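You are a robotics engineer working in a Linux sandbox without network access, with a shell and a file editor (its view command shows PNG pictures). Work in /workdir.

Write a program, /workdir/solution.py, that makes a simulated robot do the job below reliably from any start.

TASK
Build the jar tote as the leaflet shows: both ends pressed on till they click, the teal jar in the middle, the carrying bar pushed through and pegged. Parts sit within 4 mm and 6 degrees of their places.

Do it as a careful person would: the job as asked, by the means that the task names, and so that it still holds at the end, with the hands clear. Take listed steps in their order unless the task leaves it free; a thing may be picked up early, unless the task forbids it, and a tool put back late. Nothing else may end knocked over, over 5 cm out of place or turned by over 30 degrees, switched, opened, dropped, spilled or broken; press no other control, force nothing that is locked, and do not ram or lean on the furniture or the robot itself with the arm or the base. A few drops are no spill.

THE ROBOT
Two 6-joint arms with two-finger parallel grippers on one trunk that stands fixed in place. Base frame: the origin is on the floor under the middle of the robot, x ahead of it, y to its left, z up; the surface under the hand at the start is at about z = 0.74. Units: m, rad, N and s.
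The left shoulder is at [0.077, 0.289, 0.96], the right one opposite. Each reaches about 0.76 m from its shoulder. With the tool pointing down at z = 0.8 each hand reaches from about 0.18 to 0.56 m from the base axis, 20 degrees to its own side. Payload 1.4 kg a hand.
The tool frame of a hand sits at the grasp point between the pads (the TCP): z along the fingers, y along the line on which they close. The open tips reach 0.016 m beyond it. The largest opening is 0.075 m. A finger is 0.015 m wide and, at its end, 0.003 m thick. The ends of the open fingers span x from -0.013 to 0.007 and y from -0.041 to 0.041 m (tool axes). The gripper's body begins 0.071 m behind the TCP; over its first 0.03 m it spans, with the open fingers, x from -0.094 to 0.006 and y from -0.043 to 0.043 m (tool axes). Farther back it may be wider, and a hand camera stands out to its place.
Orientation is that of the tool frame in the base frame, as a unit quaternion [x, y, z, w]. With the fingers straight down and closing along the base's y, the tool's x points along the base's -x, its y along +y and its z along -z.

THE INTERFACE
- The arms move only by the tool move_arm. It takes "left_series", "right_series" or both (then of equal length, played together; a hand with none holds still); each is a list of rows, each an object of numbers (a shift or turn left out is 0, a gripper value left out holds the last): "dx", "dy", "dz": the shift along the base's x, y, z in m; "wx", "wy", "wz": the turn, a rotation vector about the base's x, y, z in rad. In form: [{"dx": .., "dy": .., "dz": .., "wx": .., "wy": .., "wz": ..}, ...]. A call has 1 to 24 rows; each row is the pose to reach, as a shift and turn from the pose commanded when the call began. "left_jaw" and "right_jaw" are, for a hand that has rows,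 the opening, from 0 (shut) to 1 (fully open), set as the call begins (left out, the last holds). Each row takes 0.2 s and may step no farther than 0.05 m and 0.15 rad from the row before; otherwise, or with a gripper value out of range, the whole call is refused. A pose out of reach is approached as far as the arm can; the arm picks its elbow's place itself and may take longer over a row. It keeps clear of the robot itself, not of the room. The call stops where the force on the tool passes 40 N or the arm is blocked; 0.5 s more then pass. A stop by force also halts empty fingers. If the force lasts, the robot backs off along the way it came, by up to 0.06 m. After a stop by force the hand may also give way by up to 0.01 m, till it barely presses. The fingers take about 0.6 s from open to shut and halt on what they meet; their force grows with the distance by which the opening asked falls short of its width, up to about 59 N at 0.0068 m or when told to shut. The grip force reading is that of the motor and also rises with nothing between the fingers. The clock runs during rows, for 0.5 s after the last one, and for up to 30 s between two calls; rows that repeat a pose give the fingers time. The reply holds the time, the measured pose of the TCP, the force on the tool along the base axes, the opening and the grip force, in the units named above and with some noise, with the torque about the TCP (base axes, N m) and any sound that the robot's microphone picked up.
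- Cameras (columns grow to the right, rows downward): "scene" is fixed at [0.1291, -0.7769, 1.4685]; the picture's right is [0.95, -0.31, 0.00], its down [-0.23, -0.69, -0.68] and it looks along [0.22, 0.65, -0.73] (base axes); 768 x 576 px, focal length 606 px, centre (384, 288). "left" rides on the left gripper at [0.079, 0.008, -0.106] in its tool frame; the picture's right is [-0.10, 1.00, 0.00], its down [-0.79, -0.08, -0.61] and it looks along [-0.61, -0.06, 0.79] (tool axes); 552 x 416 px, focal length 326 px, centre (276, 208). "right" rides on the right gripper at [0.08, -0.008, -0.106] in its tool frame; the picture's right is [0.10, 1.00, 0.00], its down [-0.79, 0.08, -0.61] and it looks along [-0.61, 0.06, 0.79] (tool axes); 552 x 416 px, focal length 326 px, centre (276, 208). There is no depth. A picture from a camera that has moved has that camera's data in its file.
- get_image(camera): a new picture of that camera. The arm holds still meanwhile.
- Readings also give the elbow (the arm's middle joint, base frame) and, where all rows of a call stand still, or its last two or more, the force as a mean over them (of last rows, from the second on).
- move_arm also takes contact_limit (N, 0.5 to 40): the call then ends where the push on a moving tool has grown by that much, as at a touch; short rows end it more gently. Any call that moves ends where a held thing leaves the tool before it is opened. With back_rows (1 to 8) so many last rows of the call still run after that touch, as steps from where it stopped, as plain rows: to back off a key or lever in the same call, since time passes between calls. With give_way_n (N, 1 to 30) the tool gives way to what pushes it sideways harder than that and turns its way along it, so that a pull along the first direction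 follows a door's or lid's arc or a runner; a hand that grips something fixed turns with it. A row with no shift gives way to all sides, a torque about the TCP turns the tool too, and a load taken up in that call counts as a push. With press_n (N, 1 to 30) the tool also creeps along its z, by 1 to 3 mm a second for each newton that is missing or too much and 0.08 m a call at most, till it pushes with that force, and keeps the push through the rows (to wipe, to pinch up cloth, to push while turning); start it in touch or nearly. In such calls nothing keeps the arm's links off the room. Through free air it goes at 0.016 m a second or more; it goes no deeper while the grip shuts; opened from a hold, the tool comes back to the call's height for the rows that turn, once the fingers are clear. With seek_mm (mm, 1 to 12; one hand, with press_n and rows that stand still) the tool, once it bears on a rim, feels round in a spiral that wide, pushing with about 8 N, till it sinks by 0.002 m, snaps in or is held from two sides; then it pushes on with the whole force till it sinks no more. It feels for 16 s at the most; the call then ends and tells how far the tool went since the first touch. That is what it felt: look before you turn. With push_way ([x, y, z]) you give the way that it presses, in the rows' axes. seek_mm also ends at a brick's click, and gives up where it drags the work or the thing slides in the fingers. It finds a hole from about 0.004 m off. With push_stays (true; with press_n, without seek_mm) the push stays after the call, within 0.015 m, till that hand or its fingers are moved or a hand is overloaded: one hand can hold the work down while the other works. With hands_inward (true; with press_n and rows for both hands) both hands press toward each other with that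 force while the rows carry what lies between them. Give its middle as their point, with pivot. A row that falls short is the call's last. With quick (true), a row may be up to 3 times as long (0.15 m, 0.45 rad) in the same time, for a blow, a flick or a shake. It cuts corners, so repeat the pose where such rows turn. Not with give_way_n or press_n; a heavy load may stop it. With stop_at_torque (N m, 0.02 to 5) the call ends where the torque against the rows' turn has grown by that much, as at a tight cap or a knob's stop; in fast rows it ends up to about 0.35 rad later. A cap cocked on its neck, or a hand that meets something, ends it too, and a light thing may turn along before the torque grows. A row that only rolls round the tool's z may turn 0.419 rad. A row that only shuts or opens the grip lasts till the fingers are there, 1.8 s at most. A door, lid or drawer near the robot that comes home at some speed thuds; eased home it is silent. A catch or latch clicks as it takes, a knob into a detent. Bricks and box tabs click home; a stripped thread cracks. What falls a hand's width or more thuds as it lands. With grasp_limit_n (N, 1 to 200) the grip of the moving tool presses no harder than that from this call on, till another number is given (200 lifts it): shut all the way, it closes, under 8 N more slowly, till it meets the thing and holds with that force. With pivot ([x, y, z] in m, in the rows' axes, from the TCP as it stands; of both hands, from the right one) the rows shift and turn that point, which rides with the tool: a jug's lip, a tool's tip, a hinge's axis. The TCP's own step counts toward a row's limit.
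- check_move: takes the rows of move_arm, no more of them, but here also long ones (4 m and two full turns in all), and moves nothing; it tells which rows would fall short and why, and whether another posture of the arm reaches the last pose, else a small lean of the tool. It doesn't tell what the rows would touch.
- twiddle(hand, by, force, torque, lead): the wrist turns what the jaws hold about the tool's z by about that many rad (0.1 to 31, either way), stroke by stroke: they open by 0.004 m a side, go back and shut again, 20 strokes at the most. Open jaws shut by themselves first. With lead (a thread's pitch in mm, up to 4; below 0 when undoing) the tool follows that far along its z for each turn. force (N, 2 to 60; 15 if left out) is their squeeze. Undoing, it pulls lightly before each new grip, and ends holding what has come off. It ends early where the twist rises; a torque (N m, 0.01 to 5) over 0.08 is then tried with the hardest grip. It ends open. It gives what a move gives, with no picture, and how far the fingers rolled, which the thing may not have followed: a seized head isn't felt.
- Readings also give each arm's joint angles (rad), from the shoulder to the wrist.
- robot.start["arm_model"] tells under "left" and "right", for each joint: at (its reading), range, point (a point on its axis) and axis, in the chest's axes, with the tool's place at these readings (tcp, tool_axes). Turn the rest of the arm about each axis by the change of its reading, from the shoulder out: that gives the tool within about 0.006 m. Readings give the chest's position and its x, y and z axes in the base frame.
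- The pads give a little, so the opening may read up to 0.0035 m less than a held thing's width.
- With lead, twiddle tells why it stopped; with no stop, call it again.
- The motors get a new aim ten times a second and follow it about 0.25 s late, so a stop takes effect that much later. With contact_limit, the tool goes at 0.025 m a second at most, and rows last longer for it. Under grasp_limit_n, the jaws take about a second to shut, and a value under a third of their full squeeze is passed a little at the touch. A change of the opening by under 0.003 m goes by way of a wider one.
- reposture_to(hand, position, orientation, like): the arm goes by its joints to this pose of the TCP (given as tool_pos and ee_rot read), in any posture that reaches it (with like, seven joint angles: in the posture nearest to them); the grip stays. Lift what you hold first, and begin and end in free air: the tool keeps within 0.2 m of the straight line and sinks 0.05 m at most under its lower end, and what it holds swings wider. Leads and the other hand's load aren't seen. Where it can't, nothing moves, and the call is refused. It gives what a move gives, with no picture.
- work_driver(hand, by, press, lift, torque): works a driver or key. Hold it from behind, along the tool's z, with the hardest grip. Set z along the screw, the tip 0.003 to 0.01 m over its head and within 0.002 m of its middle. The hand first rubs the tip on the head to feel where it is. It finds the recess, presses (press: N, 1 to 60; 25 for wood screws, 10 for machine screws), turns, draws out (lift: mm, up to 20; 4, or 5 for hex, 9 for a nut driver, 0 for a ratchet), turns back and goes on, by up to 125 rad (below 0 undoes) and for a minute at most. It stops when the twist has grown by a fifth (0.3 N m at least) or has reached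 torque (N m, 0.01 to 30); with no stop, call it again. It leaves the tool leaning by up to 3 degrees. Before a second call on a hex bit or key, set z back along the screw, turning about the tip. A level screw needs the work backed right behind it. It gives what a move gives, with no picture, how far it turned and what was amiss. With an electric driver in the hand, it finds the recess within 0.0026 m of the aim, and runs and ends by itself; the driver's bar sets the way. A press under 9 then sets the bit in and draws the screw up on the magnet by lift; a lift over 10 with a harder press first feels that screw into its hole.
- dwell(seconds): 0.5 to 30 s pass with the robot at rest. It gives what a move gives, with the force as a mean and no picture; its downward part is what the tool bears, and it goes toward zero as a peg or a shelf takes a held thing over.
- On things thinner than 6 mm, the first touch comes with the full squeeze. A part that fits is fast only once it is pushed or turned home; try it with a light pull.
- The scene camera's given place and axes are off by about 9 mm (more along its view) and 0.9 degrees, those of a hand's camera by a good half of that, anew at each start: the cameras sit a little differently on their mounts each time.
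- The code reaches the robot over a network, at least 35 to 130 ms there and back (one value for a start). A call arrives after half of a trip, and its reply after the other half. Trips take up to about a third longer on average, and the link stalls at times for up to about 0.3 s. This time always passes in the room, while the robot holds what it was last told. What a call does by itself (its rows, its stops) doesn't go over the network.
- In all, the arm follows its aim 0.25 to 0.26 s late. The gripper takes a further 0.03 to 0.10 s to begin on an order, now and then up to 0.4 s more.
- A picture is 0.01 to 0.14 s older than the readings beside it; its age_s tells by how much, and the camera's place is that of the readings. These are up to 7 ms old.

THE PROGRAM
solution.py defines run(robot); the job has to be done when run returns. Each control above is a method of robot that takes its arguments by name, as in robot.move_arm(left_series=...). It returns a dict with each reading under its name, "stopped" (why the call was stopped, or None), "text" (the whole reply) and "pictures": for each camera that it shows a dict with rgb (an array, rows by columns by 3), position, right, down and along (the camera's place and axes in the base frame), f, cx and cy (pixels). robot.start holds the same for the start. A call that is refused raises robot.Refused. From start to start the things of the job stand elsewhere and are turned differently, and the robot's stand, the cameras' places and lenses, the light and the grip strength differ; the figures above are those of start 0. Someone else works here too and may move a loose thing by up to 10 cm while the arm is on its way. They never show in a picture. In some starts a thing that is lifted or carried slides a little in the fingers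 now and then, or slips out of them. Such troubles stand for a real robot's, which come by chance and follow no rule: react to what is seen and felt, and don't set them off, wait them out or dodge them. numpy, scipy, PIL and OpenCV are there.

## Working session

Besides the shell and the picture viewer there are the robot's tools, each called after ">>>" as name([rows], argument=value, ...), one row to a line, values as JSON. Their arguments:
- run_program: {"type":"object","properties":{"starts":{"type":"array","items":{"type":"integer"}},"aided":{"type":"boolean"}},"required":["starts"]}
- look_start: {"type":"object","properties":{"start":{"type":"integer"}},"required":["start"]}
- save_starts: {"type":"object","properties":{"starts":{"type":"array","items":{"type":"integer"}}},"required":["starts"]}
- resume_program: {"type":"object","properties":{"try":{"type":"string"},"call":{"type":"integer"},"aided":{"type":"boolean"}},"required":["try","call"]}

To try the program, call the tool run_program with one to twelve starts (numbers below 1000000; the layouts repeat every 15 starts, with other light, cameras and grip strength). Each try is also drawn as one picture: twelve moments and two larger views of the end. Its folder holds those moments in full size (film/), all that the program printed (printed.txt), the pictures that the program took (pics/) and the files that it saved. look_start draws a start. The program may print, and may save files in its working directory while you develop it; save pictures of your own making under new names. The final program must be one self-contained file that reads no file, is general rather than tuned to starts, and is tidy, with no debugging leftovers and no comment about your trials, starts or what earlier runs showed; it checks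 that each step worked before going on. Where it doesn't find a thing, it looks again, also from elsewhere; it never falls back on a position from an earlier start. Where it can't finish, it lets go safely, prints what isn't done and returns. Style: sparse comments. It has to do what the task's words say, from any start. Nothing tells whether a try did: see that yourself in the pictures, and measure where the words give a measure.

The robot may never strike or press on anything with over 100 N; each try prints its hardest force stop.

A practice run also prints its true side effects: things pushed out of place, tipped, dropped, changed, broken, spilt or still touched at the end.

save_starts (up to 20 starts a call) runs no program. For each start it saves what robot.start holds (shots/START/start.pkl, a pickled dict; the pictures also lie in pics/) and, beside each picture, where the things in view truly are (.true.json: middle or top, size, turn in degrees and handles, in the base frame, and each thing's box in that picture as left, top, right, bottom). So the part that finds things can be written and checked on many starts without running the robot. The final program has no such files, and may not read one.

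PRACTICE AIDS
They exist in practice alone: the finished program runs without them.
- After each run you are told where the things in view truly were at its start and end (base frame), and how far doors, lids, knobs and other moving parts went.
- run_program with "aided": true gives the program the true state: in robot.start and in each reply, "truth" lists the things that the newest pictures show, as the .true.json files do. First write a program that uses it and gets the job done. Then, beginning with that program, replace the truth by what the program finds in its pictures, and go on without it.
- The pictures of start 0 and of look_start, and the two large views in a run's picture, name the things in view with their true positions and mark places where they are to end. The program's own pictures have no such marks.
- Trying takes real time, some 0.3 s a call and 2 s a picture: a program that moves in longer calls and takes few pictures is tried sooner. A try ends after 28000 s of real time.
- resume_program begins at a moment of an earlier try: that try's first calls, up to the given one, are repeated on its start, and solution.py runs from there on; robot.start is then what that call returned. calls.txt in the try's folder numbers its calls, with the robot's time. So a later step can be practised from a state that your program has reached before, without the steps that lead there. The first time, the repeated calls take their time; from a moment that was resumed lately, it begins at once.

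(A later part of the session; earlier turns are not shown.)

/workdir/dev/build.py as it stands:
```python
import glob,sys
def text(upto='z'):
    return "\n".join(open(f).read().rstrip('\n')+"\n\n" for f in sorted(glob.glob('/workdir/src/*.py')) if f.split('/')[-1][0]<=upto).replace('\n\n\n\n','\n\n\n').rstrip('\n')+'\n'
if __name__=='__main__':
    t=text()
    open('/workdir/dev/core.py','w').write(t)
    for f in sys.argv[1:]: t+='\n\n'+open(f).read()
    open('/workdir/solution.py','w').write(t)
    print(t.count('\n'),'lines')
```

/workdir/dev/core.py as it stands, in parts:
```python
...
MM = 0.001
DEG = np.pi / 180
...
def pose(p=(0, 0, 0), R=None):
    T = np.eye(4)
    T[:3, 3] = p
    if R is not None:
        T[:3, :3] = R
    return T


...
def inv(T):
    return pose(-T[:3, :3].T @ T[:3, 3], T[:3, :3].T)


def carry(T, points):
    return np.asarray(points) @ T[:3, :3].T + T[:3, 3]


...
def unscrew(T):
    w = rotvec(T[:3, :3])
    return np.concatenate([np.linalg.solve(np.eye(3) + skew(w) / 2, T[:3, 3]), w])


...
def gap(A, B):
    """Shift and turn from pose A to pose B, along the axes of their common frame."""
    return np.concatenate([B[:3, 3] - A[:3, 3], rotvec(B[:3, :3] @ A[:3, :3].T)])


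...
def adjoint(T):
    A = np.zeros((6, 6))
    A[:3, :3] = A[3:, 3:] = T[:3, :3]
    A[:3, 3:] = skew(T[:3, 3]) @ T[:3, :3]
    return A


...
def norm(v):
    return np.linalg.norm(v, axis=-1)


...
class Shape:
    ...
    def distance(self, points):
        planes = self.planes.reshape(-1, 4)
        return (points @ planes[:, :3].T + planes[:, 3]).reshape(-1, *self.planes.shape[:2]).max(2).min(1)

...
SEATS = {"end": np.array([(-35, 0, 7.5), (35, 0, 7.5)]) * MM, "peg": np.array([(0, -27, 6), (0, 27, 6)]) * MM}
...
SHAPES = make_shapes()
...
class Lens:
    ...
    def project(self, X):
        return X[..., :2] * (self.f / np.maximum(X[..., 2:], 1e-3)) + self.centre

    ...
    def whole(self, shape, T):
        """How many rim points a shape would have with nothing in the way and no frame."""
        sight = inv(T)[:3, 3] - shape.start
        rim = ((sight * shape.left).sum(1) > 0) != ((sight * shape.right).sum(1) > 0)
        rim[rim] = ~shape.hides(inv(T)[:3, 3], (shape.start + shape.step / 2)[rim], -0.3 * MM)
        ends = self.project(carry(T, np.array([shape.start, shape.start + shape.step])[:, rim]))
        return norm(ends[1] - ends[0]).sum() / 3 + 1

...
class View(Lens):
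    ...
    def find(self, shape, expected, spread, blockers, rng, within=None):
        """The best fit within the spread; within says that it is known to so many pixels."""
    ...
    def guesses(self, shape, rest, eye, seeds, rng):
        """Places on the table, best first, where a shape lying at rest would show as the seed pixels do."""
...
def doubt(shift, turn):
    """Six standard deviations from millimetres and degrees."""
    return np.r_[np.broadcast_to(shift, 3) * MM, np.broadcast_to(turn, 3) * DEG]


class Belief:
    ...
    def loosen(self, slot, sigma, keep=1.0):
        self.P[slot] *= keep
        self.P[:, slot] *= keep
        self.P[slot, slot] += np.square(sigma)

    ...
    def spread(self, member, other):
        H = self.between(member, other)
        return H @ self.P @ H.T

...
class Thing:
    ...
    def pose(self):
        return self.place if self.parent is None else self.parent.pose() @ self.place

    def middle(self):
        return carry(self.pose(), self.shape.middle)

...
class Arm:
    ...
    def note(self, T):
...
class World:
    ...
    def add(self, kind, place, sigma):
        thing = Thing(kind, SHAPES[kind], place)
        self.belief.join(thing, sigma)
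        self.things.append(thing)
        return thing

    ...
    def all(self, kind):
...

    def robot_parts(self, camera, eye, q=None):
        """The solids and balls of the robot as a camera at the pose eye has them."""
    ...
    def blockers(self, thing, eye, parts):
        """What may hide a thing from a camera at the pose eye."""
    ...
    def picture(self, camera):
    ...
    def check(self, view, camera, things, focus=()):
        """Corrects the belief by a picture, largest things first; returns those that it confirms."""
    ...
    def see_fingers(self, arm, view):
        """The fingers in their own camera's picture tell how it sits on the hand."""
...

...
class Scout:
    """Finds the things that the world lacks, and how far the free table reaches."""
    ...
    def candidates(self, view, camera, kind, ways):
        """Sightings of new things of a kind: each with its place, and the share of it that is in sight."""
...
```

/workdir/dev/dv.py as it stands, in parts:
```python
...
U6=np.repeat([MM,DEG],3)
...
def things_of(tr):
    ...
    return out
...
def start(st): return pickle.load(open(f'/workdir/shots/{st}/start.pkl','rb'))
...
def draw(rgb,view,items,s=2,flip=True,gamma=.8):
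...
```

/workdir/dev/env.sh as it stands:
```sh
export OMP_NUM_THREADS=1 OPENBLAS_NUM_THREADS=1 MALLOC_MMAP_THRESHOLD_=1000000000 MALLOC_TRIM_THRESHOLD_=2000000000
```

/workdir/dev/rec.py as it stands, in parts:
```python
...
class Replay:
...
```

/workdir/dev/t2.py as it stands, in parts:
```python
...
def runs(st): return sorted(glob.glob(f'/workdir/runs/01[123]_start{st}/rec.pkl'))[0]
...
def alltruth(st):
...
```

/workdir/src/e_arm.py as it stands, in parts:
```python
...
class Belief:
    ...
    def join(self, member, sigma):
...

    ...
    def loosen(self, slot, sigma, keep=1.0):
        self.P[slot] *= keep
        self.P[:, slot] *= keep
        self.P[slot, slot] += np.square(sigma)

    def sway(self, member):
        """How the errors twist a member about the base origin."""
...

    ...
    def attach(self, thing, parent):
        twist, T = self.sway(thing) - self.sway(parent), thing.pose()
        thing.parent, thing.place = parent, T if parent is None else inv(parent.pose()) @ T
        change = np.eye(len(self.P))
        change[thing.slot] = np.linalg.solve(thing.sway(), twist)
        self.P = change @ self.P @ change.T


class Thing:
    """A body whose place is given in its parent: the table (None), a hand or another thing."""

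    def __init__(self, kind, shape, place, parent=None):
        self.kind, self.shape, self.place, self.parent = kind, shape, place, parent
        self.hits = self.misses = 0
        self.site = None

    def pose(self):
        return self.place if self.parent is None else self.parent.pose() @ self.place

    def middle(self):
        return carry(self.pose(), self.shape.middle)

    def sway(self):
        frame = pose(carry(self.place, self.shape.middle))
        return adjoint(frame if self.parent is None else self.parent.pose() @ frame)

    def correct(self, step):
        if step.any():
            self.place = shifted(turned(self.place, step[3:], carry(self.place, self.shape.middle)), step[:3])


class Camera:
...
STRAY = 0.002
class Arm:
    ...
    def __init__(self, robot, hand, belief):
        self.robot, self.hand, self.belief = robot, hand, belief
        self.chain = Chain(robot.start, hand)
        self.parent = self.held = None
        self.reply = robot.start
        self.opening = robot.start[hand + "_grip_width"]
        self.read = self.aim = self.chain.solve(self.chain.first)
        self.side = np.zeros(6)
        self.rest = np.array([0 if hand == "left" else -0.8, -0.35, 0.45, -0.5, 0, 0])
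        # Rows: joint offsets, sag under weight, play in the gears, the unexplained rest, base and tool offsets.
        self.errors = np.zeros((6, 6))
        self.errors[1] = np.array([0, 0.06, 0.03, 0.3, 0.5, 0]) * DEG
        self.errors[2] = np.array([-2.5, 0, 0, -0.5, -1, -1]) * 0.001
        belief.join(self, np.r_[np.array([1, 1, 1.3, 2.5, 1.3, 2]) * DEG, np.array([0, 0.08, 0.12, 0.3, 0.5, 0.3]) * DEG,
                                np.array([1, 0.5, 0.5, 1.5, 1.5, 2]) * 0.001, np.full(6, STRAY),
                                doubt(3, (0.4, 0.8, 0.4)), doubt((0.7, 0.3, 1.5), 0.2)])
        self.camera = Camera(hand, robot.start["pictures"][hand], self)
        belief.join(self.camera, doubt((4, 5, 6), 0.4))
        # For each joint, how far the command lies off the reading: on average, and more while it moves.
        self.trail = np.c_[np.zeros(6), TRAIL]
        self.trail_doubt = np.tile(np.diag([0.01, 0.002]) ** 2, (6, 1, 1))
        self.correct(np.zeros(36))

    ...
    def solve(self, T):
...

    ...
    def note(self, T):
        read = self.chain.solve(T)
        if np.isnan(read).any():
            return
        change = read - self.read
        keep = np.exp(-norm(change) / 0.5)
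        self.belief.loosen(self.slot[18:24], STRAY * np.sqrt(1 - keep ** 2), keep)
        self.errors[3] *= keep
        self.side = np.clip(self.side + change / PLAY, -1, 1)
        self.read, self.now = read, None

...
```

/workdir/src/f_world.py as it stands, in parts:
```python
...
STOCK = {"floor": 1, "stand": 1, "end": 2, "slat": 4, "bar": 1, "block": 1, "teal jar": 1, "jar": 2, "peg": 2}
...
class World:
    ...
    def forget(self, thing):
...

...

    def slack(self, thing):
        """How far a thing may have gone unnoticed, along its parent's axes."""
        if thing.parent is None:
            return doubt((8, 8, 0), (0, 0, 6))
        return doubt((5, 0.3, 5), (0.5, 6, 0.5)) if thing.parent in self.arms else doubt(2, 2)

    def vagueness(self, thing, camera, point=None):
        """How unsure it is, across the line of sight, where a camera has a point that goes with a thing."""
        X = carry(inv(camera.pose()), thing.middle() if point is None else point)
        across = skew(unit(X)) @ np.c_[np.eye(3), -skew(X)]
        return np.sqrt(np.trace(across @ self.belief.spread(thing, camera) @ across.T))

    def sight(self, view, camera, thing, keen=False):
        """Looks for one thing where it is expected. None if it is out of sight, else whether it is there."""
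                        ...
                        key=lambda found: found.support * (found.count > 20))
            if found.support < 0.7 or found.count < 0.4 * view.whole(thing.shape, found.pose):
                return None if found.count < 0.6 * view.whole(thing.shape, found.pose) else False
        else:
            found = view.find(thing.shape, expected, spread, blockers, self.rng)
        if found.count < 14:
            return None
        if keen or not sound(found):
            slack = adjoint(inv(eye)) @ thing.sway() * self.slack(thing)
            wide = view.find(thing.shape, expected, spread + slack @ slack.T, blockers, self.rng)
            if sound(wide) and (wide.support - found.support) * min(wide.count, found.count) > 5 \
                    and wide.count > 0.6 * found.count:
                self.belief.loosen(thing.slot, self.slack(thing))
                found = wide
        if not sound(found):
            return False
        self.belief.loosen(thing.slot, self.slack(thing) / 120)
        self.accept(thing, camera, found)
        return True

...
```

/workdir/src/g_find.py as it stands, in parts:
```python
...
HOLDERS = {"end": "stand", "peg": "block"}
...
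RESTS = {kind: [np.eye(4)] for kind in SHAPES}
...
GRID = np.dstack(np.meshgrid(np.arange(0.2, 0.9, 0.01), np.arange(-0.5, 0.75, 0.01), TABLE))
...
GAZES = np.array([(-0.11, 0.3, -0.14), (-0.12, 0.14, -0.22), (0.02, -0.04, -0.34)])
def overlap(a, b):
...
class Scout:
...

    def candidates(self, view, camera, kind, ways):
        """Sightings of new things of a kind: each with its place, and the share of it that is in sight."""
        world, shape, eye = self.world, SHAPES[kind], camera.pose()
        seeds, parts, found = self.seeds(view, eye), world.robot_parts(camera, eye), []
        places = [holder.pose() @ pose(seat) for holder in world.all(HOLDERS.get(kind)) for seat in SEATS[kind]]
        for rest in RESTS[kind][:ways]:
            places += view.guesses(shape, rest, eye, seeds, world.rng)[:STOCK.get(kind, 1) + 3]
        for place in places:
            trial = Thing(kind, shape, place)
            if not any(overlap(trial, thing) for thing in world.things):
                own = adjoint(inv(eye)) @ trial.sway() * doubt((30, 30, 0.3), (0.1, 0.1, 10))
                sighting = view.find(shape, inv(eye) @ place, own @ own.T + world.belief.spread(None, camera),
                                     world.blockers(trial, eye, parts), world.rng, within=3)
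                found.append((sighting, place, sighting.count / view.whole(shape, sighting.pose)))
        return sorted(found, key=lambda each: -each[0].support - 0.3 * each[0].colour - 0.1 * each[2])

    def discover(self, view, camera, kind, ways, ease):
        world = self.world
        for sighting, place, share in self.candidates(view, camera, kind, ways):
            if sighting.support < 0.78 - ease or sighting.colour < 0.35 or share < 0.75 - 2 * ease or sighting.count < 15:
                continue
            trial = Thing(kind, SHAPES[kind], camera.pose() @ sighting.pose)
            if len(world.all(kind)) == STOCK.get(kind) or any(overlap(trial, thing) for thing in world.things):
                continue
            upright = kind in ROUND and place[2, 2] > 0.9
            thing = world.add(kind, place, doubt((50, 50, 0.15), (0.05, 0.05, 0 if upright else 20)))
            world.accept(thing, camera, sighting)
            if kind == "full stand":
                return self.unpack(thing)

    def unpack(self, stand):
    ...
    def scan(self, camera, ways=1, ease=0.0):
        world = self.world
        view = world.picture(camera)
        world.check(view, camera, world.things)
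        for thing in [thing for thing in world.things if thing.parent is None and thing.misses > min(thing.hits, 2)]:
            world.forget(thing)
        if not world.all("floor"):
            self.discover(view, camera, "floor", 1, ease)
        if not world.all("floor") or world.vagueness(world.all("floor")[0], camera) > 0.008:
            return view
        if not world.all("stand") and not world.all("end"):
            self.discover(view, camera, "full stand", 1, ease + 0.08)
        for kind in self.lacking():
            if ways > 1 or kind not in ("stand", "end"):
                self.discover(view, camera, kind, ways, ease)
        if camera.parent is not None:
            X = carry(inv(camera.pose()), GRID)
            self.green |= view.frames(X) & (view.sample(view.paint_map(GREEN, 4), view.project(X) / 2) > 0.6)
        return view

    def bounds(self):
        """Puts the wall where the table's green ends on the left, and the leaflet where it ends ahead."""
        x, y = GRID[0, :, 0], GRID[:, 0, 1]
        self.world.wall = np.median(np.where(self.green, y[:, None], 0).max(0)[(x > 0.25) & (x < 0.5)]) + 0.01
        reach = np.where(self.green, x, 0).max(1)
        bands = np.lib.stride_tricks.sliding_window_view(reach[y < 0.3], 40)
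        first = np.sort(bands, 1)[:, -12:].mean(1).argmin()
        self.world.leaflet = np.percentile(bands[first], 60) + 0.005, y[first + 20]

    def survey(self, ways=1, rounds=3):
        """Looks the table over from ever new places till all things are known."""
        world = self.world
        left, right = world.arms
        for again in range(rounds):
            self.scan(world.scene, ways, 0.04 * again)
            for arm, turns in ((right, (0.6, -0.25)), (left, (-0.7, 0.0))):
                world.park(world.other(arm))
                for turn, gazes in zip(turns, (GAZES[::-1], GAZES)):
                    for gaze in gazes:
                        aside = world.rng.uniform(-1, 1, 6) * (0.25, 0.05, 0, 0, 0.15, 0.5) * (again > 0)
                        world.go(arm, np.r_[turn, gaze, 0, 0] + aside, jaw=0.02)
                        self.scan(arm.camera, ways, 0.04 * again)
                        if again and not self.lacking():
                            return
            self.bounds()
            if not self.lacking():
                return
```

View /workdir/dev/m1.png

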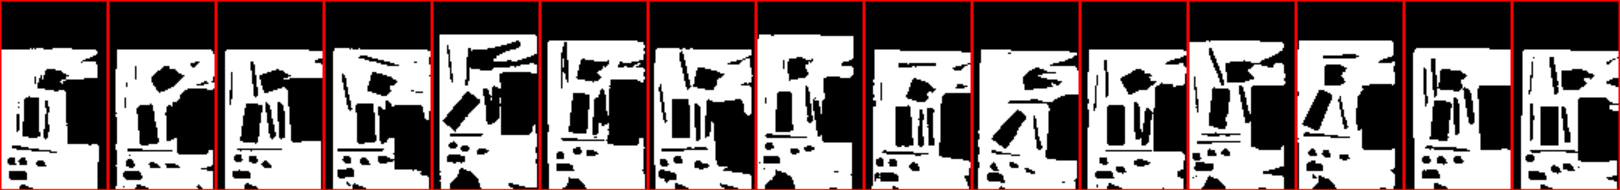

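```bash
cd /workdir/dev; . ./env.sh; cat > t8.py <<'EOF'
from t2 import *
res=[]
for st in map(int,sys.argv[1:]):
    R=Replay(runs(st)); w=World(R); sc=Scout(w)
    for k,T in things_of(alltruth(st)): w.add(k,T,doubt((.3,.3,.05),(0,0,.3)))
    for arm in w.arms: w.see_fingers(arm,View(R.start['pictures'][arm.hand],arm.camera.table))
    log=R.log; pics=[i for i,l in enumerate(log) if l[0]=='get_image']
    for k in (2,3,1,0,6,5,4,10,9,8,13,12,11):
        i=pics[k]
        for arm in w.arms:
            h=arm.hand; r=([R.start]+[l[2] for l in log[:i] if l[0]=='move_arm' and h+'_series' in l[1]])[-1]
            arm.opening=r[h+'_grip_width']; arm.note(pose(r[h+'_tool_pos'],Rotation.from_quat(r[h+'_ee_rot']).as_matrix()))
        R.i=i; cam={'scene':w.scene,'left':w.arms[0].camera,'right':w.arms[1].camera}[log[i][1]['camera']]
        v=w.picture(cam); w.check(v,cam,w.things)
        if k in(3,10): w.see_fingers(cam.parent,v)
    for arm in w.arms:
        arm.note(arm.chain.first); g=gap(arm.chain.first,arm.pose())/U6
        print('%2d'%st,arm.hand[0],'tcp',g.round(1),'off',(arm.errors[0]/DEG).round(1),'base',(arm.errors[4]/U6).round(1),'cam',(unscrew(inv(arm.camera.given)@arm.camera.place)/U6).round(1)[:3])
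EOF
(python t8.py 0 1 2 3 4 5 6 7 >/tmp/a & python t8.py 8 9 10 11 12 13 14 >/tmp/b; wait); cat /tmp/a /tmp/b | sed 's/  */ /g; s/\[ /[/g'
```

```text
 0 l tcp [2.4 4.2 -0.4 1.1 1.2 0.7] off [-0.2 0.7 -0. 1.3 -0.3 0.6] base [8.5 1.8 -0.9 -0. -1.1 0.2] cam [-4.6 -0. 1.9]
 0 r tcp [0.3 2.1 0.1 0.2 -2. 3.3] off [0. 0.6 -0.4 -1.3 -0. 3.3] base [-5.2 1.5 -2.1 -0.2 -1.2 -0. ] cam [2.4 -0.4 -1.6]
 1 l tcp [-0.2 1.1 2.2 0. -0.4 -1.6] off [-0.3 1.4 -1.1 0.5 -0.9 -1.6] base [0.2 2.7 -1.8 0.2 -1.6 0.4] cam [-0.9 2. -1.4]
 1 r tcp [1. -0.8 0.6 1. -1.5 2.3] off [-0.3 0.4 0.3 -0.5 1.1 2.8] base [1.2 0.3 0.5 -0.2 -1.4 -0.1] cam [-2.5 -9.1 0.8]
 2 l tcp [0.2 -5. 2.3 -1.7 -3.9 3.1] off [0.3 0.3 -0.7 -3.2 -0.9 2.7] base [-15.3 3.1 -0.2 0.3 -1. -0. ] cam [-1.9 -3.7 12.1]
 2 r tcp [-0.5 -4.1 2.7 -0.2 -2.3 -1.2] off [-0.2 -0.2 -0.5 -1.3 1. -0.8] base [-5.8 -1.8 0.9 -0.2 -0.6 -0.1] cam [1.5 -2.9 2.5]
 3 l tcp [1.7 -1.4 0.3 0.8 -2.4 2.1] off [-0.4 0.7 -0.3 -1.6 1.3 2.3] base [-4.4 1.6 1.5 -0. -1.4 -0. ] cam [1.7 2.3 -3.9]
 3 r tcp [-0.1 1. 1.9 1.1 -1. -2.3] off [-0.3 0.6 -0.3 -1.1 1.3 -1.9] base [-3.7 -2.9 1.1 -0.2 -1.3 -0. ] cam [-2.4 -8.2 4.3]
 4 l tcp [0.7 1.5 1.6 -1.1 0.4 2.9] off [0.3 0.5 -0.5 0.3 -1.5 2.4] base [1.4 5.4 -0.8 0.1 -0.9 0. ] cam [-0.7 -0.8 -0.9]
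 4 r tcp [4.2 -4.4 -0.3 -2.2 -0.3 0.4] off [0. 0. -0.4 1.5 -1.2 0.4] base [6.8 2.5 -2.3 -0.1 -0.9 0.1] cam [-4.8 0.1 6. ]
 5 l tcp [2.2 3.3 1.4 1.2 -0.2 -2.3] off [-0.2 0.4 -0.5 0.6 0.7 -1.9] base [3.5 1.2 -2. 0.2 -1. -0.2] cam [2.3 -0.8 3.1]
 5 r tcp [2.7 -1.3 -0.2 -1.7 -1.1 1.4] off [0.3 0.8 -0.6 0.4 -1.4 1. ] base [1.8 1.1 -0.7 0.1 -0.9 0.1] cam [-0. -9.9 1.2]
 6 l tcp [2.7 3.1 1.2 1.7 -0.8 -0.5] off [-0.4 0. 0.1 -0.2 1.9 -0.2] base [2.7 -1.2 3.1 -0.2 -0.7 -0.1] cam [2.3 6.6 -4.3]
 6 r tcp [3. -6.1 0.7 -2.2 1.9 -0.3] off [-0. -0. 0.4 2.1 -1. -0.1] base [11.3 1.9 1.1 -0.1 -0.5 0. ] cam [-2.3 -4.3 11.2]
 7 l tcp [1.5 2.8 1.8 0.6 0.2 2.1] off [0. 0.6 -0.2 0.5 0. 1.9] base [3.9 2.7 -0.6 0.1 -1. -0. ] cam [1.6 -2. -2. ]
 7 r tcp [2.7 -6.5 1.9 -1.3 1.9 3.6] off [-0.2 0.5 -0.4 2.5 0.4 3.9] base [10.9 2.4 -2.3 -0. -0.7 0. ] cam [4. -1.1 8.8]
 8 l tcp [-0.1 0.3 0.8 -1.4 -0.1 1. ] off [0.3 0.7 -0.2 -0.6 -1.8 0.4] base [-0.5 3.6 -1. 0.1 -1.3 0.1] cam [1.2 -1.2 -1.6]
 8 r tcp [0.2 2.4 1.2 -0.7 -2. 0.5] off [0.2 0.4 -0.7 -0.7 -0.8 0.3] base [-5.6 0.6 -1.1 -0.2 -1. 0. ] cam [0.5 3.2 3. ]
 9 l tcp [2.2 4. 0.8 2.1 2.1 3.4] off [0.1 0.3 -0.5 3.2 1.1 3.5] base [12.7 1. -4.3 0.1 -0.7 -0.4] cam [3.9 -0.1 -0.8]
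 9 r tcp [-1.4 -3.8 1.3 -1.7 -0.8 0.5] off [0.3 0.6 -0.2 -1.4 -1.6 0.4] base [-4.5 2.8 -0.2 -0. -1.2 0.1] cam [1.2 -6.2 2.5]
10 l tcp [0.6 -0.7 0.8 0.2 -1.9 1.2] off [-0.2 0.9 -0.6 -1.1 0.4 1.3] base [-4.9 3. -0.5 0.1 -1.4 -0. ] cam [0.9 2.9 5.3]
10 r tcp [1.2 -2.4 1.9 -0.4 1. -1.3] off [-0. 0.5 -1. 1.6 0.3 -1.1] base [3.2 -1.7 -1.8 0.1 -0.4 -0.1] cam [1.9 -9.2 -7.4]
11 l tcp [3. 5.5 0.7 2.4 2.2 1.2] off [-0.1 1.2 -0.6 2.7 1. 1.4] base [12.7 1.1 -1.4 0.1 -0.9 -0.1] cam [-2.1 9. -3.9]
11 r tcp [2.5 -4. 1.7 -2.4 1.3 0.9] off [0.4 0.1 -0.1 1.9 -1.6 0.6] base [9.2 2.7 -0.2 -0.1 -0.5 0. ] cam [3.1 2.3 12.4]
12 l tcp [0.8 2.1 1.5 1.4 0.4 0.5] off [-0.2 -0. 0.2 0.5 1. 0.7] base [4.5 0.4 0.4 0.1 -0.8 -0.1] cam [1. 0.4 4. ]
12 r tcp [-2.4 4.8 3.3 2.4 -2.1 1.9] off [-0.2 -0.3 0. -2.7 1. 2. ] base [-9.9 -0.4 1.3 0. -0.6 -0. ] cam [0.2 3.5 5.9]
13 l tcp [-0.8 -7.4 1.1 -1.7 -4.5 -0.5] off [-0.1 0.2 -0.3 -4.2 0.1 -0.4] base [-15.5 1.3 0.8 0.1 -1.2 -0.1] cam [-4.1 -7.8 11.3]
13 r tcp [-2.4 7.2 0.6 2. -2.4 -0.9] off [-0.3 0.1 -0. -2.9 0.8 -0.6] base [-10.3 -1.4 0.8 -0.2 -1.2 -0. ] cam [-1.9 0. 3.1]
14 l tcp [-1.6 -6.4 0.8 -2. -3.2 -1.9] off [-0. 0.6 -0.6 -3. -0.9 -1.9] base [-12.6 2.3 -0. 0.1 -1.4 -0. ] cam [-7.4 2.3 12. ]
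14 r tcp [0.7 1.1 1.9 0.5 -1.5 0.3] off [-0. -0. 0.1 -1.4 0.1 0.5] base [-4.4 0.1 1.7 0. -0.9 -0.1] cam [5. -6.9 3.2]
```

```bash
cd /workdir/dev; . ./env.sh; sed -e 's/^    for k,T in things_of/    for arm in w.arms: w.belief.loosen(arm.slot[24:],np.r_[doubt(10,0),doubt(0,0)]); extra(arm)\n    for k,T in things_of/' t8.py > t9.py
python - <<'EOF'
s=open('t9.py').read()
s=s.replace("res=[]","def extra(arm): w.belief.loosen(arm.slot[30:],doubt(0,2.5))")
s=s.replace("'cam',(unscrew(inv(arm.camera.given)@arm.camera.place)/U6).round(1)[:3]","'tool',(arm.errors[5]/U6).round(1)")
open('t9.py','w').write(s)
EOF
(python t9.py 2 7 9 >/tmp/a & python t9.py 11 13 14 >/tmp/b; wait); cat /tmp/a /tmp/b | sed 's/  */ /g; s/\[ /[/g'; sed -n 1,200p cal.py | head -70
```

```text
 2 l tcp [0.2 -5.2 2.8 -1.5 -4.3 3.1] off [-0.6 1.1 -1.1 -2.1 -0.4 2.9] base [-15.6 2.4 -0.1 0.1 -1. 0.8] tool [-1.7 0. 2.2 0.3 -0.9 0. ]
 2 r tcp [-1.4 -4.4 2.9 -0.3 -1.9 -1.2] off [-0.2 -0.4 -0.3 -1.8 0.5 -2.1] base [-6.6 -1.8 1.5 -0.1 -0.5 -0. ] tool [0. 0. 0. -0.4 0.4 -1.2]
 7 l tcp [1.5 2.8 2. 0.6 0.3 2.1] off [-0.1 0.4 -0.1 0.4 -0.1 1.9] base [4.5 3.1 -0.5 0.1 -1.1 0.1] tool [-0.1 0. -0.5 -0.2 0.2 -0.1]
 7 r tcp [3.7 -6.3 2.1 -1.2 1.8 3.6] off [-0.3 0.2 -0.4 2.6 0. 1.7] base [11.6 2.4 -3.7 0. -0.9 0. ] tool [0.1 -0. -1.2 -0.3 0.3 -2.3]
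 9 l tcp [2.6 4.1 1.1 2.2 1.4 3.3] off [-0.2 0.8 0.4 2.9 2.6 7.1] base [14.2 0.2 -1.2 -0. -0.9 -0.4] tool [-0.5 -0. -1.7 1.7 -0.5 3.4]
 9 r tcp [-1.5 -4.1 1. -1.9 -0.6 0.5] off [0.3 0.3 -0.4 -1.5 -1.5 0.5] base [-4.9 3. -1.1 0. -1.2 0. ] tool [-0.3 -0.1 0.4 0.1 0.7 0.1]
11 l tcp [3. 5.6 1.5 2.6 2.2 1.3] off [-0.2 1.3 -0.3 2.8 0.7 1. ] base [14.2 0.9 -0.8 0.1 -1.1 -0. ] tool [-0.1 -0. -1.7 -0.4 -0.3 -0.5]
11 r tcp [3.3 -3.5 1.8 -2.2 1.4 0.9] off [0.3 -0.5 -0.3 1.8 -2.1 -1. ] base [9.8 2.9 -2.4 -0.1 -0.6 0.1] tool [0.1 -0.1 -0.3 -0.5 0.9 -1.6]
13 l tcp [0.5 -7.4 0.3 -1.9 -4.7 -0.5] off [-0.5 -0.4 -1.5 -3. 1. 4.2] base [-15.7 1.7 -3.5 0.1 -1.1 0.4] tool [-0.8 0.1 2.9 0.9 0.5 4.6]
13 r tcp [-1.7 8. 0.5 2.4 -2.6 -0.9] off [-0.1 -0.3 -0.1 -3.1 0.1 -2.8] base [-11.1 -1.5 0.8 -0.2 -1. -0.2] tool [-0.2 -0. 0.7 -0.7 0.6 -2.1]
14 l tcp [-2.3 -6.4 0.1 -2. -3.3 -1.9] off [-0.3 1. -1. -3. -0.8 -2. ] base [-15. 3.4 -0.8 0.2 -1.1 0.1] tool [-0.1 -0. -0.5 0.1 -0.1 -0.2]
14 r tcp [0.5 1.2 2. 0.6 -1.2 0.4] off [-0.4 -0.2 0.1 -1.7 0.3 0.5] base [-4.8 -0.1 1.6 0. -0.9 0.2] tool [-0.3 -0. 0.7 0.1 0.6 -0.2]
from shape0 import *
from kin0 import Kin,J
import pickle
from scipy.optimize import least_squares
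np.set_printoptions(precision=2,suppress=True,linewidth=200)
U=np.repeat([MM,DEG],3)
d0=pickle.load(open('/workdir/shots/0/start.pkl','rb'))
def grav(k,q):
    p,R,Jm,P,Ax=k.fk(q,True)
    # rough masses: upper arm, forearm, wrist, gripper
    ms=[(1,1.2,(P[1]+P[2])/2),(2,1.0,(P[2]+P[3])/2),(3,.45,P[4]),(4,.4,P[5]),(5,.6,p+R@np.array([-.044,0,-.09]))]
    return np.array([sum(m*np.cross(c-P[j],[0,0,-9.81])@Ax[j] for i,m,c in ms if i>=j) for j in range(6)])
for st in (0,13):
    th,L,G2=pickle.load(open(f'cal{st}.pkl','rb'))
    for h in ('right','left'):
        k=Kin(d0,h); D=[l for l in L if l['cam']==h and l['tag']!='jaw']
        Ms=[]
        for l in D:
            s=l['state']; T=pose(s[h+'_tool_pos'],Rotation.from_quat(s[h+'_ee_rot']).as_matrix()); Ms.append(inv(T)@campose(l['pic']))
        M=pose(np.mean([m[:3,3] for m in Ms],0),Rotation.from_matrix([m[:3,:3] for m in Ms]).mean().as_matrix())
        print(st,h,'mount',M[:3,3]*1000,np.std([gap(M,m)/U for m in Ms],0))
        for l in D:
            T=campose(l['pic'])@inv(M); q0=np.array(l['state'][h+'_joint angles'])[J]
            l['q'],e=k.ik(T[:3,3],T[:3,:3],q0); l['g']=grav(k,l['q']); l['dq']=l['q']-q0
        print(' ik-reading',np.mean([l['dq'] for l in D],0)*1000,np.std([l['dq'] for l in D],0)*1000)
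        R_=[l for l in D if l['tag']=='rand']; S_=[l for l in D if l['tag']=='step']
        def model(x,l):
            p,R=k.fk(l['q']+x[:6]*DEG+x[6:12]*DEG*l['g']); return nudge(x[18:24]*U)@pose(p,R)@M@nudge(x[12:18]*U)
        for name,sg in (('off',[3]*6+[1e-6]*6+[4]*3+[.5]*3+[1e-3]*6),('off+sag',[3]*6+[1]*6+[4]*3+[.5]*3+[1e-3]*6),('+base',[3]*6+[1]*6+[4]*3+[.5]*3+[2]*3+[.5]*3)):
            sg=np.array(sg)
            def res(x): return np.r_[np.concatenate([np.linalg.solve(np.linalg.cholesky(l['cov']+np.diag((U*[.5,.5,.5,.15,.15,.15])**2)),gap(model(x,l),l['C'])) for l in R_+S_[:1]]),x/sg]
            r=least_squares(res,np.zeros(24),loss='soft_l1'); x=r.x
            E=np.array([gap(model(x,l),l['C'])/U for l in R_])
            print(' ',name,'cost %.0f'%r.cost,x[:6],x[6:12],x[12:18],x[18:],'\n     rms',np.sqrt((E**2).mean(0)))
        E=np.array([gap(model(x,l)@inv(M),l['C']@inv(M))/U for l in S_]); print('   steps tcp sd',E.std(0),'mean',E.mean(0))
        E=np.array([gap(model(x,l)@inv(M),l['C']@inv(M))/U for l in R_]); print('   rand tcp sd',E.std(0),' meas sd',np.median([np.sqrt(np.diag(l['cov']))/U for l in R_],0))
        if (st,h) in ((0,'left'),(13,'right')):
            np.set_printoptions(precision=1,suppress=True,linewidth=200,formatter={'float':lambda v:'%5.1f'%v})
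            p0,R0=k.fk(S_[0]['q']); cmd=p0.copy(); steps=[np.zeros(3)]+[np.eye(3)[ax]*d*.001 for ax in range(3) for d in (1,1,2,2,-1,-1,-2,-2,-2,-2,2,2)]
            for l,s in zip(S_,steps):
                cmd=cmd+s; qc,_=k.ik(cmd,R0,S_[0]['q'])
                e=gap(model(x,l)@inv(M),l['C']@inv(M)); Jm=k.fk(l['q'],True)[2]
                print('cmd',(qc-S_[0]['q'])*1000,'read',(l['q']-S_[0]['q'])*1000,'err',np.linalg.solve(Jm,e)*1000,e[:3]*1000)
            np.set_printoptions(precision=2,suppress=True,linewidth=200,formatter={})
```

```bash
cd /workdir; python - <<'EOF'
p='src/e_arm.py'; s=open(p).read()
old=s[s.index('        change = np.eye(len(self.P))\n'):s.index('class Thing')]
new='''        self.restate(thing.slot, np.linalg.solve(thing.sway(), twist))

    def restate(self, slot, rows):
        change = np.eye(len(self.P))
        change[slot] = rows
        self.P = change @ self.P @ change.T


'''
s=s.replace(old,new)
old=s[s.index('        self.errors[1] = np.array'):s.index('        self.camera = Camera(hand')]
new='''        self.errors[0] = np.array([0, 0.4, -0.3, 0, 0, 0]) * DEG
        self.errors[1] = np.array([0, 0.06, 0.03, 0.3, 0.5, 0]) * DEG
        self.errors[2] = np.array([-2.5, 0, 0, -0.5, -1, -1]) * 0.001
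        self.errors[4, 4], self.now = -DEG, None
        self.errors[4, [0, 2]] = gap(self.pose(), self.chain.first)[[0, 2]] + MM
        belief.join(self, np.r_[np.array([0.4, 0.5, 0.5, 2.2, 1.3, 2.2, 0, 0.08, 0.12, 0.3, 0.5, 0.3]) * DEG,
                                np.array([1, 0.5, 0.5, 1.5, 1.5, 2]) * 0.001, np.full(6, STRAY),
                                doubt((2, 2.5, 1.5), (0.2, 0.4, 0.3)), doubt((0.7, 0.3, 1.5), 0.2)])
        # The readings are zeroed so that the tool starts near its read place, whatever the joints' offsets.
        drift = (adjoint(pose(-self.chain.first[:3, 3])) @ belief.sway(self))[[0, 2]]
        drift[:, self.slot[24:27]] *= -1
        belief.restate(self.slot[[24, 26]], -drift)
'''
s=s.replace(old,new)
open(p,'w').write(s)
p='src/g_find.py'; s=open(p).read()
s=s.replace('''        x, y = GRID[0, :, 0], GRID[:, 0, 1]
''','''        x, y = GRID[0, :, 0], GRID[:, 0, 1]
        for thing in self.world.things:
            self.green |= thing.shape.distance(carry(inv(thing.pose()), GRID.reshape(-1, 3))).reshape(len(y), -1) < 0.03
''')
s=s.replace('''                for turn, gazes in zip(turns, (GAZES[::-1], GAZES)):
                    for gaze in gazes:''','''                for turn, gazes in zip(turns, (GAZES[[1, 2, 0]] if arm is right else GAZES[::-1], GAZES)):
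                    for gaze in gazes:''')
open(p,'w').write(s)
EOF
python dev/build.py; cd dev; . ./env.sh; (python t5.py 0 1 2 3 4 5 6 7 >/tmp/a & python t5.py 8 9 10 11 12 13 14 >/tmp/b; wait); cat /tmp/a /tmp/b
```

```text
1365 lines
0 11s []  fl@2:4 sl@2:3 sl@3:4 sl@3:2 sl@3:2 ba@1:4 ja@1:6 ja@1:4 bl@0:5 te@0:5 pe@0:6 pe@0:6 st@9:3 en@9:4 en@9:3 wall 0.43 [0.63 0.  ] [(0.616, 0.013)]
1 11s ['slat']  fl@2:3 sl@2:1 sl@2:2 ba@2:3 ja@2:4 st@3:3 en@3:4 en@3:4 sl@3:3 te@1:3 pe@1:3 bl@0:4 ja@0:4 pe@0:3 wall 0.43 [ 0.63 -0.04] []
2 10s []  fl@2:2 sl@2:2 sl@2:2 ba@2:18 sl@3:3 sl@1:1 te@1:3 ja@1:2 pe@1:3 st@0:2 en@0:3 en@0:5 bl@0:3 ja@0:3 pe@0:3 wall 0.44 [0.67 0.04] []
3 10s []  fl@2:3 sl@2:2 sl@2:3 ja@2:3 ja@2:3 st@3:4 en@3:4 en@3:5 ba@1:2 te@1:1 bl@0:1 pe@0:1 sl@10:3 pe@9:12 sl@8:4 wall 0.44 [ 0.65 -0.23] [(0.644, -0.157)]
4 8s []  fl@2:4 sl@2:3 ba@2:5 ja@2:6 ja@2:5 sl@3:3 sl@3:4 bl@1:5 te@1:5 pe@1:6 pe@1:5 st@0:3 en@0:4 en@0:3 sl@0:4 wall 0.53 [0.65 0.07] []
5 12s ['stand', 'end']  fl@2:1 sl@2:4 ba@2:2 bl@2:659 ja@2:2 ja@2:0 pe@2:1 pe@2:1 sl@3:2 te@1:1 sl@0:2 sl@12:4 wall 0.49 [0.65 0.01] [(0.646, 0.004)]
6 11s []  fl@2:1 sl@2:2 sl@2:2 ja@2:2 pe@2:2 sl@3:1 sl@3:1 ba@1:2 te@1:3 ja@1:3 bl@0:4 pe@0:4 st@9:1 en@9:1 en@9:1 wall 0.43 [ 0.65 -0.21] []
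7 7s []  fl@2:5 sl@2:3 ba@2:5 ja@2:7 ja@2:7 st@3:5 en@3:4 en@3:4 sl@3:7 sl@3:6 sl@3:3 bl@1:6 te@1:6 pe@1:6 pe@1:7 wall 0.53 [0.64 0.04] []
8 9s []  fl@2:4 sl@2:3 ja@2:6 st@3:4 en@3:5 en@3:4 sl@3:5 sl@3:5 sl@3:4 ba@1:5 te@1:4 ja@1:4 pe@1:4 bl@0:5 pe@0:5 wall 0.43 [ 0.69 -0.06] []
9 11s []  fl@2:3 sl@2:1 ja@2:3 ja@2:4 st@3:2 en@3:2 en@3:2 sl@3:3 sl@3:2 ba@1:3 te@1:3 pe@6:5 pe@5:4!1 bl@10:3 sl@8:1 wall 0.43 [ 0.69 -0.07] []
10 8s []  fl@2:1 sl@2:1 sl@2:1 ba@2:2 ja@2:3 pe@2:1 st@3:3 en@3:4 en@3:3 sl@3:3 sl@3:3 te@1:2 ja@1:3 bl@0:2 pe@0:3 wall 0.44 [ 0.69 -0.05] []
  forgot 0 peg [ 252.08 -201.15  766.49]
11 12s []  fl@2:3 sl@2:3 sl@2:2 ba@2:23 ja@2:4 sl@3:2 te@1:4 ja@1:4 pe@1:3 bl@0:4 pe@0:4 sl@10:3 st@9:1 en@9:1 en@9:1 wall 0.48 [ 0.62 -0.02] [(0.616, -0.032)]
12 11s []  fl@2:3 ja@2:3 st@3:3 en@3:3 en@3:4 sl@3:3 sl@3:4 sl@3:3 ba@1:3 te@1:3 ja@1:3 bl@0:3 pe@0:4 pe@6:3 sl@12:4 wall 0.49 [ 0.63 -0.03] [(0.614, -0.024)]
13 8s []  fl@2:4 sl@2:3 ba@2:47 pe@2:3 st@3:3 en@3:5 en@3:5 sl@3:4 sl@3:4 sl@3:4 te@1:3 ja@1:4 ja@1:4 bl@0:3 pe@0:2 wall 0.44 [ 0.68 -0.03] []
14 8s []  fl@2:3 sl@2:4 sl@2:5 sl@2:4 sl@2:3 st@3:5 en@3:6 en@3:6 ba@1:4 te@1:3 pe@1:4 pe@1:3 bl@0:4 ja@0:4 ja@0:5 wall 0.43 [ 0.63 -0.12] [(0.617, -0.1)]
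```

```bash
cd /workdir/dev; . ./env.sh; cat > t10.py <<'EOF'
from t2 import *
st=int(sys.argv[1]); kind=sys.argv[2]; at=np.array(eval(sys.argv[3])); ims=[]
R=Replay(runs(st)); w=World(R); sc=Scout(w)
for k,T in things_of(alltruth(st)):
    t=w.add(k,T,doubt((.3,.3,.05),(0,0,.3)))
th=min(w.all(kind),key=lambda t:norm(t.middle()[:2]-at))
for arm in w.arms: w.see_fingers(arm,View(R.start['pictures'][arm.hand],arm.camera.table))
log=R.log; pics=[i for i,l in enumerate(log) if l[0]=='get_image']
for k in (2,3,1,0,6,5,4,10,9,8,13,12,11):
    i=pics[k]
    for arm in w.arms:
        h=arm.hand; r=([R.start]+[l[2] for l in log[:i] if l[0]=='move_arm' and h+'_series' in l[1]])[-1]
        arm.opening=r[h+'_grip_width']; arm.note(pose(r[h+'_tool_pos'],Rotation.from_quat(r[h+'_ee_rot']).as_matrix()))
    R.i=i; cam={'scene':w.scene,'left':w.arms[0].camera,'right':w.arms[1].camera}[log[i][1]['camera']]
    v=w.picture(cam); w.check(v,cam,w.things); e=cam.pose(); T=inv(e)@th.pose(); bl=w.blockers(th,e,w.robot_parts(cam,e))
    f=v.find(th.shape,T,w.belief.spread(th,cam),bl,w.rng)
    if f.count<10: continue
    w.things.remove(th); c=sc.candidates(v,cam,kind,1); w.things.append(th)
    print(k,'true s%.2f c%.2f n%d sh%.2f'%(f.support,f.colour,f.count,f.count/v.whole(th.shape,T)),['s%.2f c%.2f sh%.2f d%.0f'%(a.support,a.colour,s,norm((e@a.pose)[:3,3]-th.pose()[:3,3])*1000) for a,p,s in c[:2]])
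    im=draw(v.rgb,v,[(th.shape,T,bl,(0,255,255))],3,False); u=(v.project(carry(T,th.shape.middle))*3).astype(int)
    ims.append(cv2.getRectSubPix(im,(330,330),(float(u[0]),float(u[1]))))
cv2.imwrite(sys.argv[4],np.hstack((ims+[ims[0]*0]*5)[:5]))
EOF
python t10.py 3 peg "(.348,-.393)" /tmp/a.png; python t10.py 1 slat "(.62,-.04)" /tmp/b.png; python -c "
import cv2,numpy as np
cv2.imwrite('m1.png',np.vstack([cv2.imread('/tmp/a.png'),cv2.imread('/tmp/b.png')]))"
```

```text
1 true s0.86 c0.71 n16 sh0.36 ['s0.86 c0.76 sh0.38 d1', 's0.00 c0.00 sh0.00 d56']
0 true s1.00 c0.65 n17 sh0.59 ['s1.01 c0.55 sh0.60 d1', 's0.64 c0.89 sh0.92 d236']
6 true s0.86 c0.66 n11 sh0.37 ['s0.94 c0.66 sh0.39 d0', 's0.20 c0.02 sh0.64 d56']
5 true s1.01 c0.64 n20 sh0.60 ['s0.98 c0.65 sh0.62 d0', 's0.11 c0.03 sh0.36 d55']
10 true s0.93 c0.55 n14 sh0.53 ['s0.95 c0.40 sh0.81 d59', 's0.91 c0.62 sh0.53 d2']
9 true s0.93 c0.52 n13 sh0.53 ['s0.98 c0.65 sh0.53 d1', 's0.96 c0.39 sh0.81 d59']
2 true s0.77 c0.88 n51 sh0.45 ['s0.38 c0.33 sh0.94 d541', 's0.19 c0.43 sh0.91 d453']
3 true s0.91 c0.86 n104 sh0.81 ['s0.50 c0.62 sh0.79 d434', 's0.49 c0.65 sh0.75 d429']
0 true s1.03 c0.88 n87 sh0.64 ['s1.03 c0.89 sh0.64 d0', 's1.03 c0.89 sh0.64 d0']
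6 true s0.84 c0.90 n58 sh0.44 []
5 true s0.86 c0.90 n64 sh0.48 []
4 true s0.94 c0.88 n70 sh0.44 ['s0.60 c0.32 sh1.00 d124', 's0.46 c0.23 sh0.98 d247']
10 true s0.71 c0.87 n95 sh0.79 ['s0.66 c0.88 sh0.86 d19']
9 true s0.74 c0.85 n56 sh0.53 ['s0.13 c0.51 sh0.75 d505', 's0.13 c0.52 sh0.73 d508']
12 true s0.76 c0.82 n98 sh0.86 ['s0.80 c0.74 sh0.63 d8', 's0.54 c0.48 sh0.87 d504']
11 true s0.81 c0.84 n122 sh0.97 ['s0.56 c0.51 sh0.77 d480', 's0.56 c0.49 sh0.69 d482']
```

View /workdir/dev/m1.png

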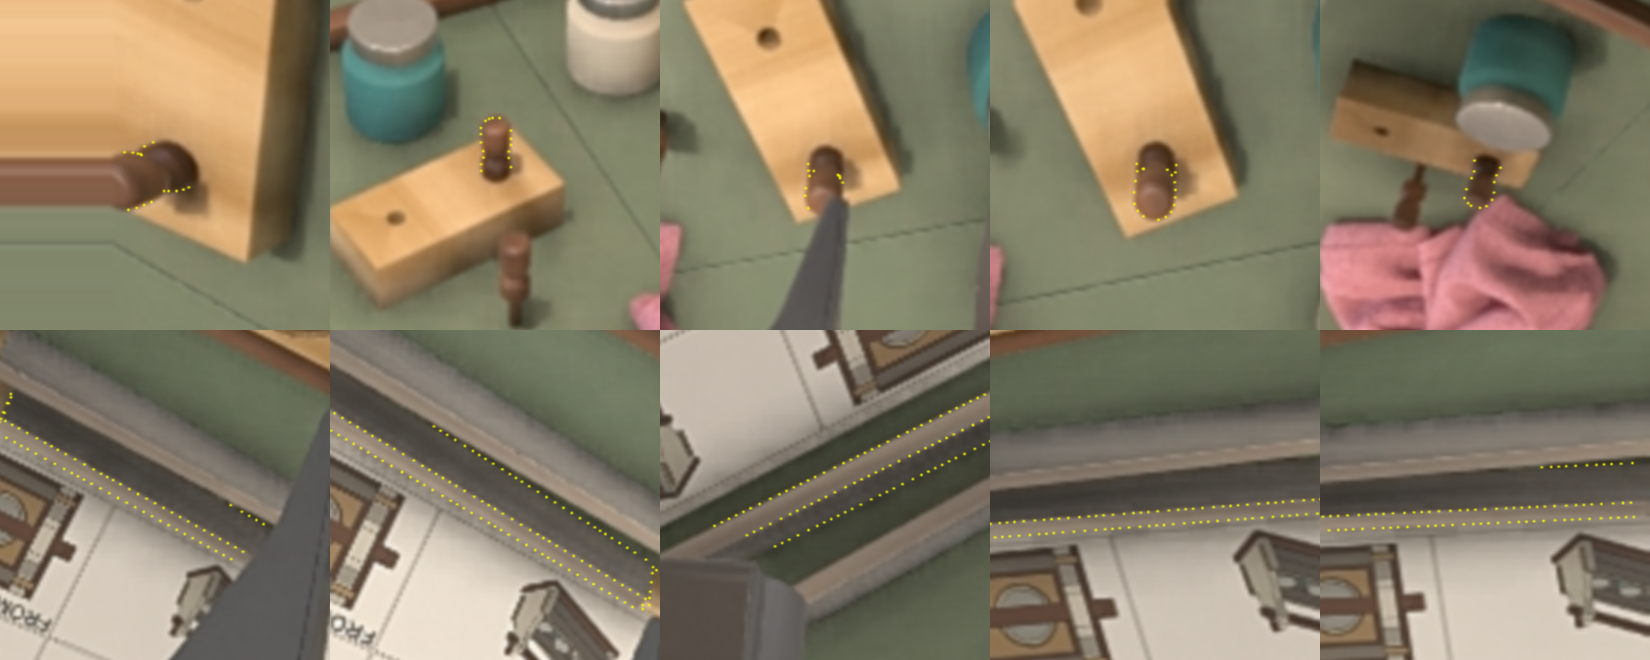

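```bash
cd /workdir; python - <<'EOF'
p='src/e_arm.py'; s=open(p).read()
s=s.replace('''        self.P[slot, slot] += np.square(sigma)
''','''        root = np.diag(sigma) if np.ndim(sigma) == 1 else sigma
        self.P[np.ix_(slot, slot)] += root @ root.T
''')
s=s.replace("self.belief.loosen(self.slot[18:24], STRAY * np.sqrt(1 - keep ** 2), keep)","self.belief.loosen(self.slot[18:24], np.full(6, STRAY * np.sqrt(1 - keep ** 2)), keep)")
open(p,'w').write(s)
p='src/f_world.py'; s=open(p).read()
old=s[s.index('    def slack(self'):s.index('    def vagueness')]
new='''    def slack(self, thing):
        """How far a thing may have gone unnoticed, along its parent's axes; one column a way."""
        if thing.parent is None:
            ways = np.diag(doubt((8, 8, 0), (0, 0, 6)))
        else:
            ways = np.diag(doubt((5, 0.3, 5), (0.5, 6, 0.5)) if thing.parent in self.arms else doubt(2, 2))
        lengthwise = {"slat": 0.015, "bar": 0.025}.get(thing.kind, 0) * (thing.site is None)
        return np.c_[ways, np.r_[lengthwise * thing.place[:3, 0], 0, 0, 0]]

'''
s=s.replace(old,new)
s=s.replace("slack = adjoint(inv(eye)) @ thing.sway() * self.slack(thing)","slack = adjoint(inv(eye)) @ thing.sway() @ self.slack(thing)")
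s=s.replace("self.belief.loosen(thing.slot, self.slack(thing) / 120)","self.belief.loosen(thing.slot, self.slack(thing)[:, :6] / 120)")
open(p,'w').write(s)
p='src/g_find.py'; s=open(p).read()
old=s[s.index('    def candidates('):s.index('            upright = kind')]
new='''    def candidates(self, view, camera, kind, ways):
        """Sightings of new things of a kind: each with its place, and the share of it that is in sight."""
        world, shape, eye = self.world, SHAPES[kind], camera.pose()
        seeds, parts, found = self.seeds(view, eye), world.robot_parts(camera, eye), []
        places = [(holder.pose() @ pose(seat), 0.3) for holder in world.all(HOLDERS.get(kind)) for seat in SEATS[kind]]
        for rest in RESTS[kind][:ways]:
            places += [(place, 0) for place in view.guesses(shape, rest, eye, seeds, world.rng)[:STOCK.get(kind, 1) + 3]]
        for place, sunk in places:
            trial = Thing(kind, shape, place)
            if not self.taken(trial):
                own = adjoint(inv(eye)) @ trial.sway() * doubt((30, 30, 0.3), (0.1, 0.1, 10)) * (0.05 if sunk else 1)
                sighting = view.find(shape, inv(eye) @ place, own @ own.T + world.belief.spread(None, camera),
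                                     world.blockers(trial, eye, parts), world.rng, within=3)
                found.append((sighting, place, sunk + sighting.count / view.whole(shape, sighting.pose)))
        return sorted(found, key=lambda each: -each[0].support - 0.3 * each[0].colour - 0.1 * each[2])

    def taken(self, trial):
        return any(thing.shape.radius > 0.6 * trial.shape.radius and overlap(trial, thing) for thing in self.world.things)

    def discover(self, view, camera, kind, ways, ease):
        world = self.world
        for sighting, place, share in self.candidates(view, camera, kind, ways):
            whole = sighting.support > 0.78 - ease and share > 0.75 - 2 * ease and sighting.count >= 15
            part = sighting.support > 0.92 - ease and share > 0.55 and sighting.count > 50
            trial = Thing(kind, SHAPES[kind], camera.pose() @ sighting.pose)
            if not (whole or part) or sighting.colour < 0.35 or len(world.all(kind)) == STOCK.get(kind) or self.taken(trial):
                continue
            for smaller in [thing for thing in world.things if overlap(trial, thing)]:
                world.forget(smaller)
'''
s=s.replace(old,new)
s=s.replace("world.check(view, camera, world.things)",'world.check(view, camera, world.things, world.all("slat") + world.all("bar"))')
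open(p,'w').write(s)
EOF
python dev/build.py; cd dev; . ./env.sh; (python t5.py 0 1 2 3 4 5 6 7 >/tmp/a & python t5.py 8 9 10 11 12 13 14 >/tmp/b; wait); cat /tmp/a /tmp/b | sed -E 's/ [a-z]{2}@[0-9]+:[0-7]( |$)/ /g; s/ [a-z]{2}@[0-9]+:[0-7]( |$)/ /g; s/ [a-z]{2}@[0-9]+:[0-7]( |$)/ /g'
```

```text
1374 lines
0 14s []  ja@1:3 wall 0.43 [0.63 0.  ] [(0.616, 0.013)]
1 11s []  en@3:2 wall 0.43 [ 0.66 -0.04] []
2 12s []  te@1:2 wall 0.44 [0.67 0.05] []
3 11s []  en@3:4 wall 0.44 [ 0.65 -0.23] [(0.644, -0.157)]
4 10s []  en@3:1 wall 0.53 [0.65 0.07] []
  forgot 3 block [475.64 248.11 753.99]
5 14s []  st@3:5 wall 0.49 [0.65 0.01] [(0.646, 0.004)]
6 14s []  sl@3:1 wall 0.44 [ 0.65 -0.21] []
7 10s []  ja@2:9 ja@2:8 sl@3:9 bl@1:8 pe@1:9 wall 0.53 [0.64 0.04] []
8 11s []  fl@2:10 sl@2:8 ba@2:10 ja@2:12 st@3:11 en@3:12 en@3:12 sl@3:11 sl@3:12 sl@3:12 te@1:8 ja@1:9 bl@0:10 pe@0:10 wall 0.43 [ 0.69 -0.06] []
9 10s []  en@3:1 pe@5:4!1 wall 0.43 [ 0.69 -0.07] []
10 11s []  en@3:5 wall 0.44 [ 0.69 -0.04] []
11 16s []  ja@1:3 wall 0.48 [ 0.62 -0.02] [(0.616, -0.032)]
12 13s []  sl@3:4 wall 0.49 [ 0.63 -0.03] [(0.614, -0.024)]
13 15s []  en@3:5 wall 0.44 [ 0.69 -0.03] []
14 12s []  te@1:4 en@0:9 en@0:9 wall 0.43 [ 0.63 -0.12] [(0.617, -0.1)]
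```

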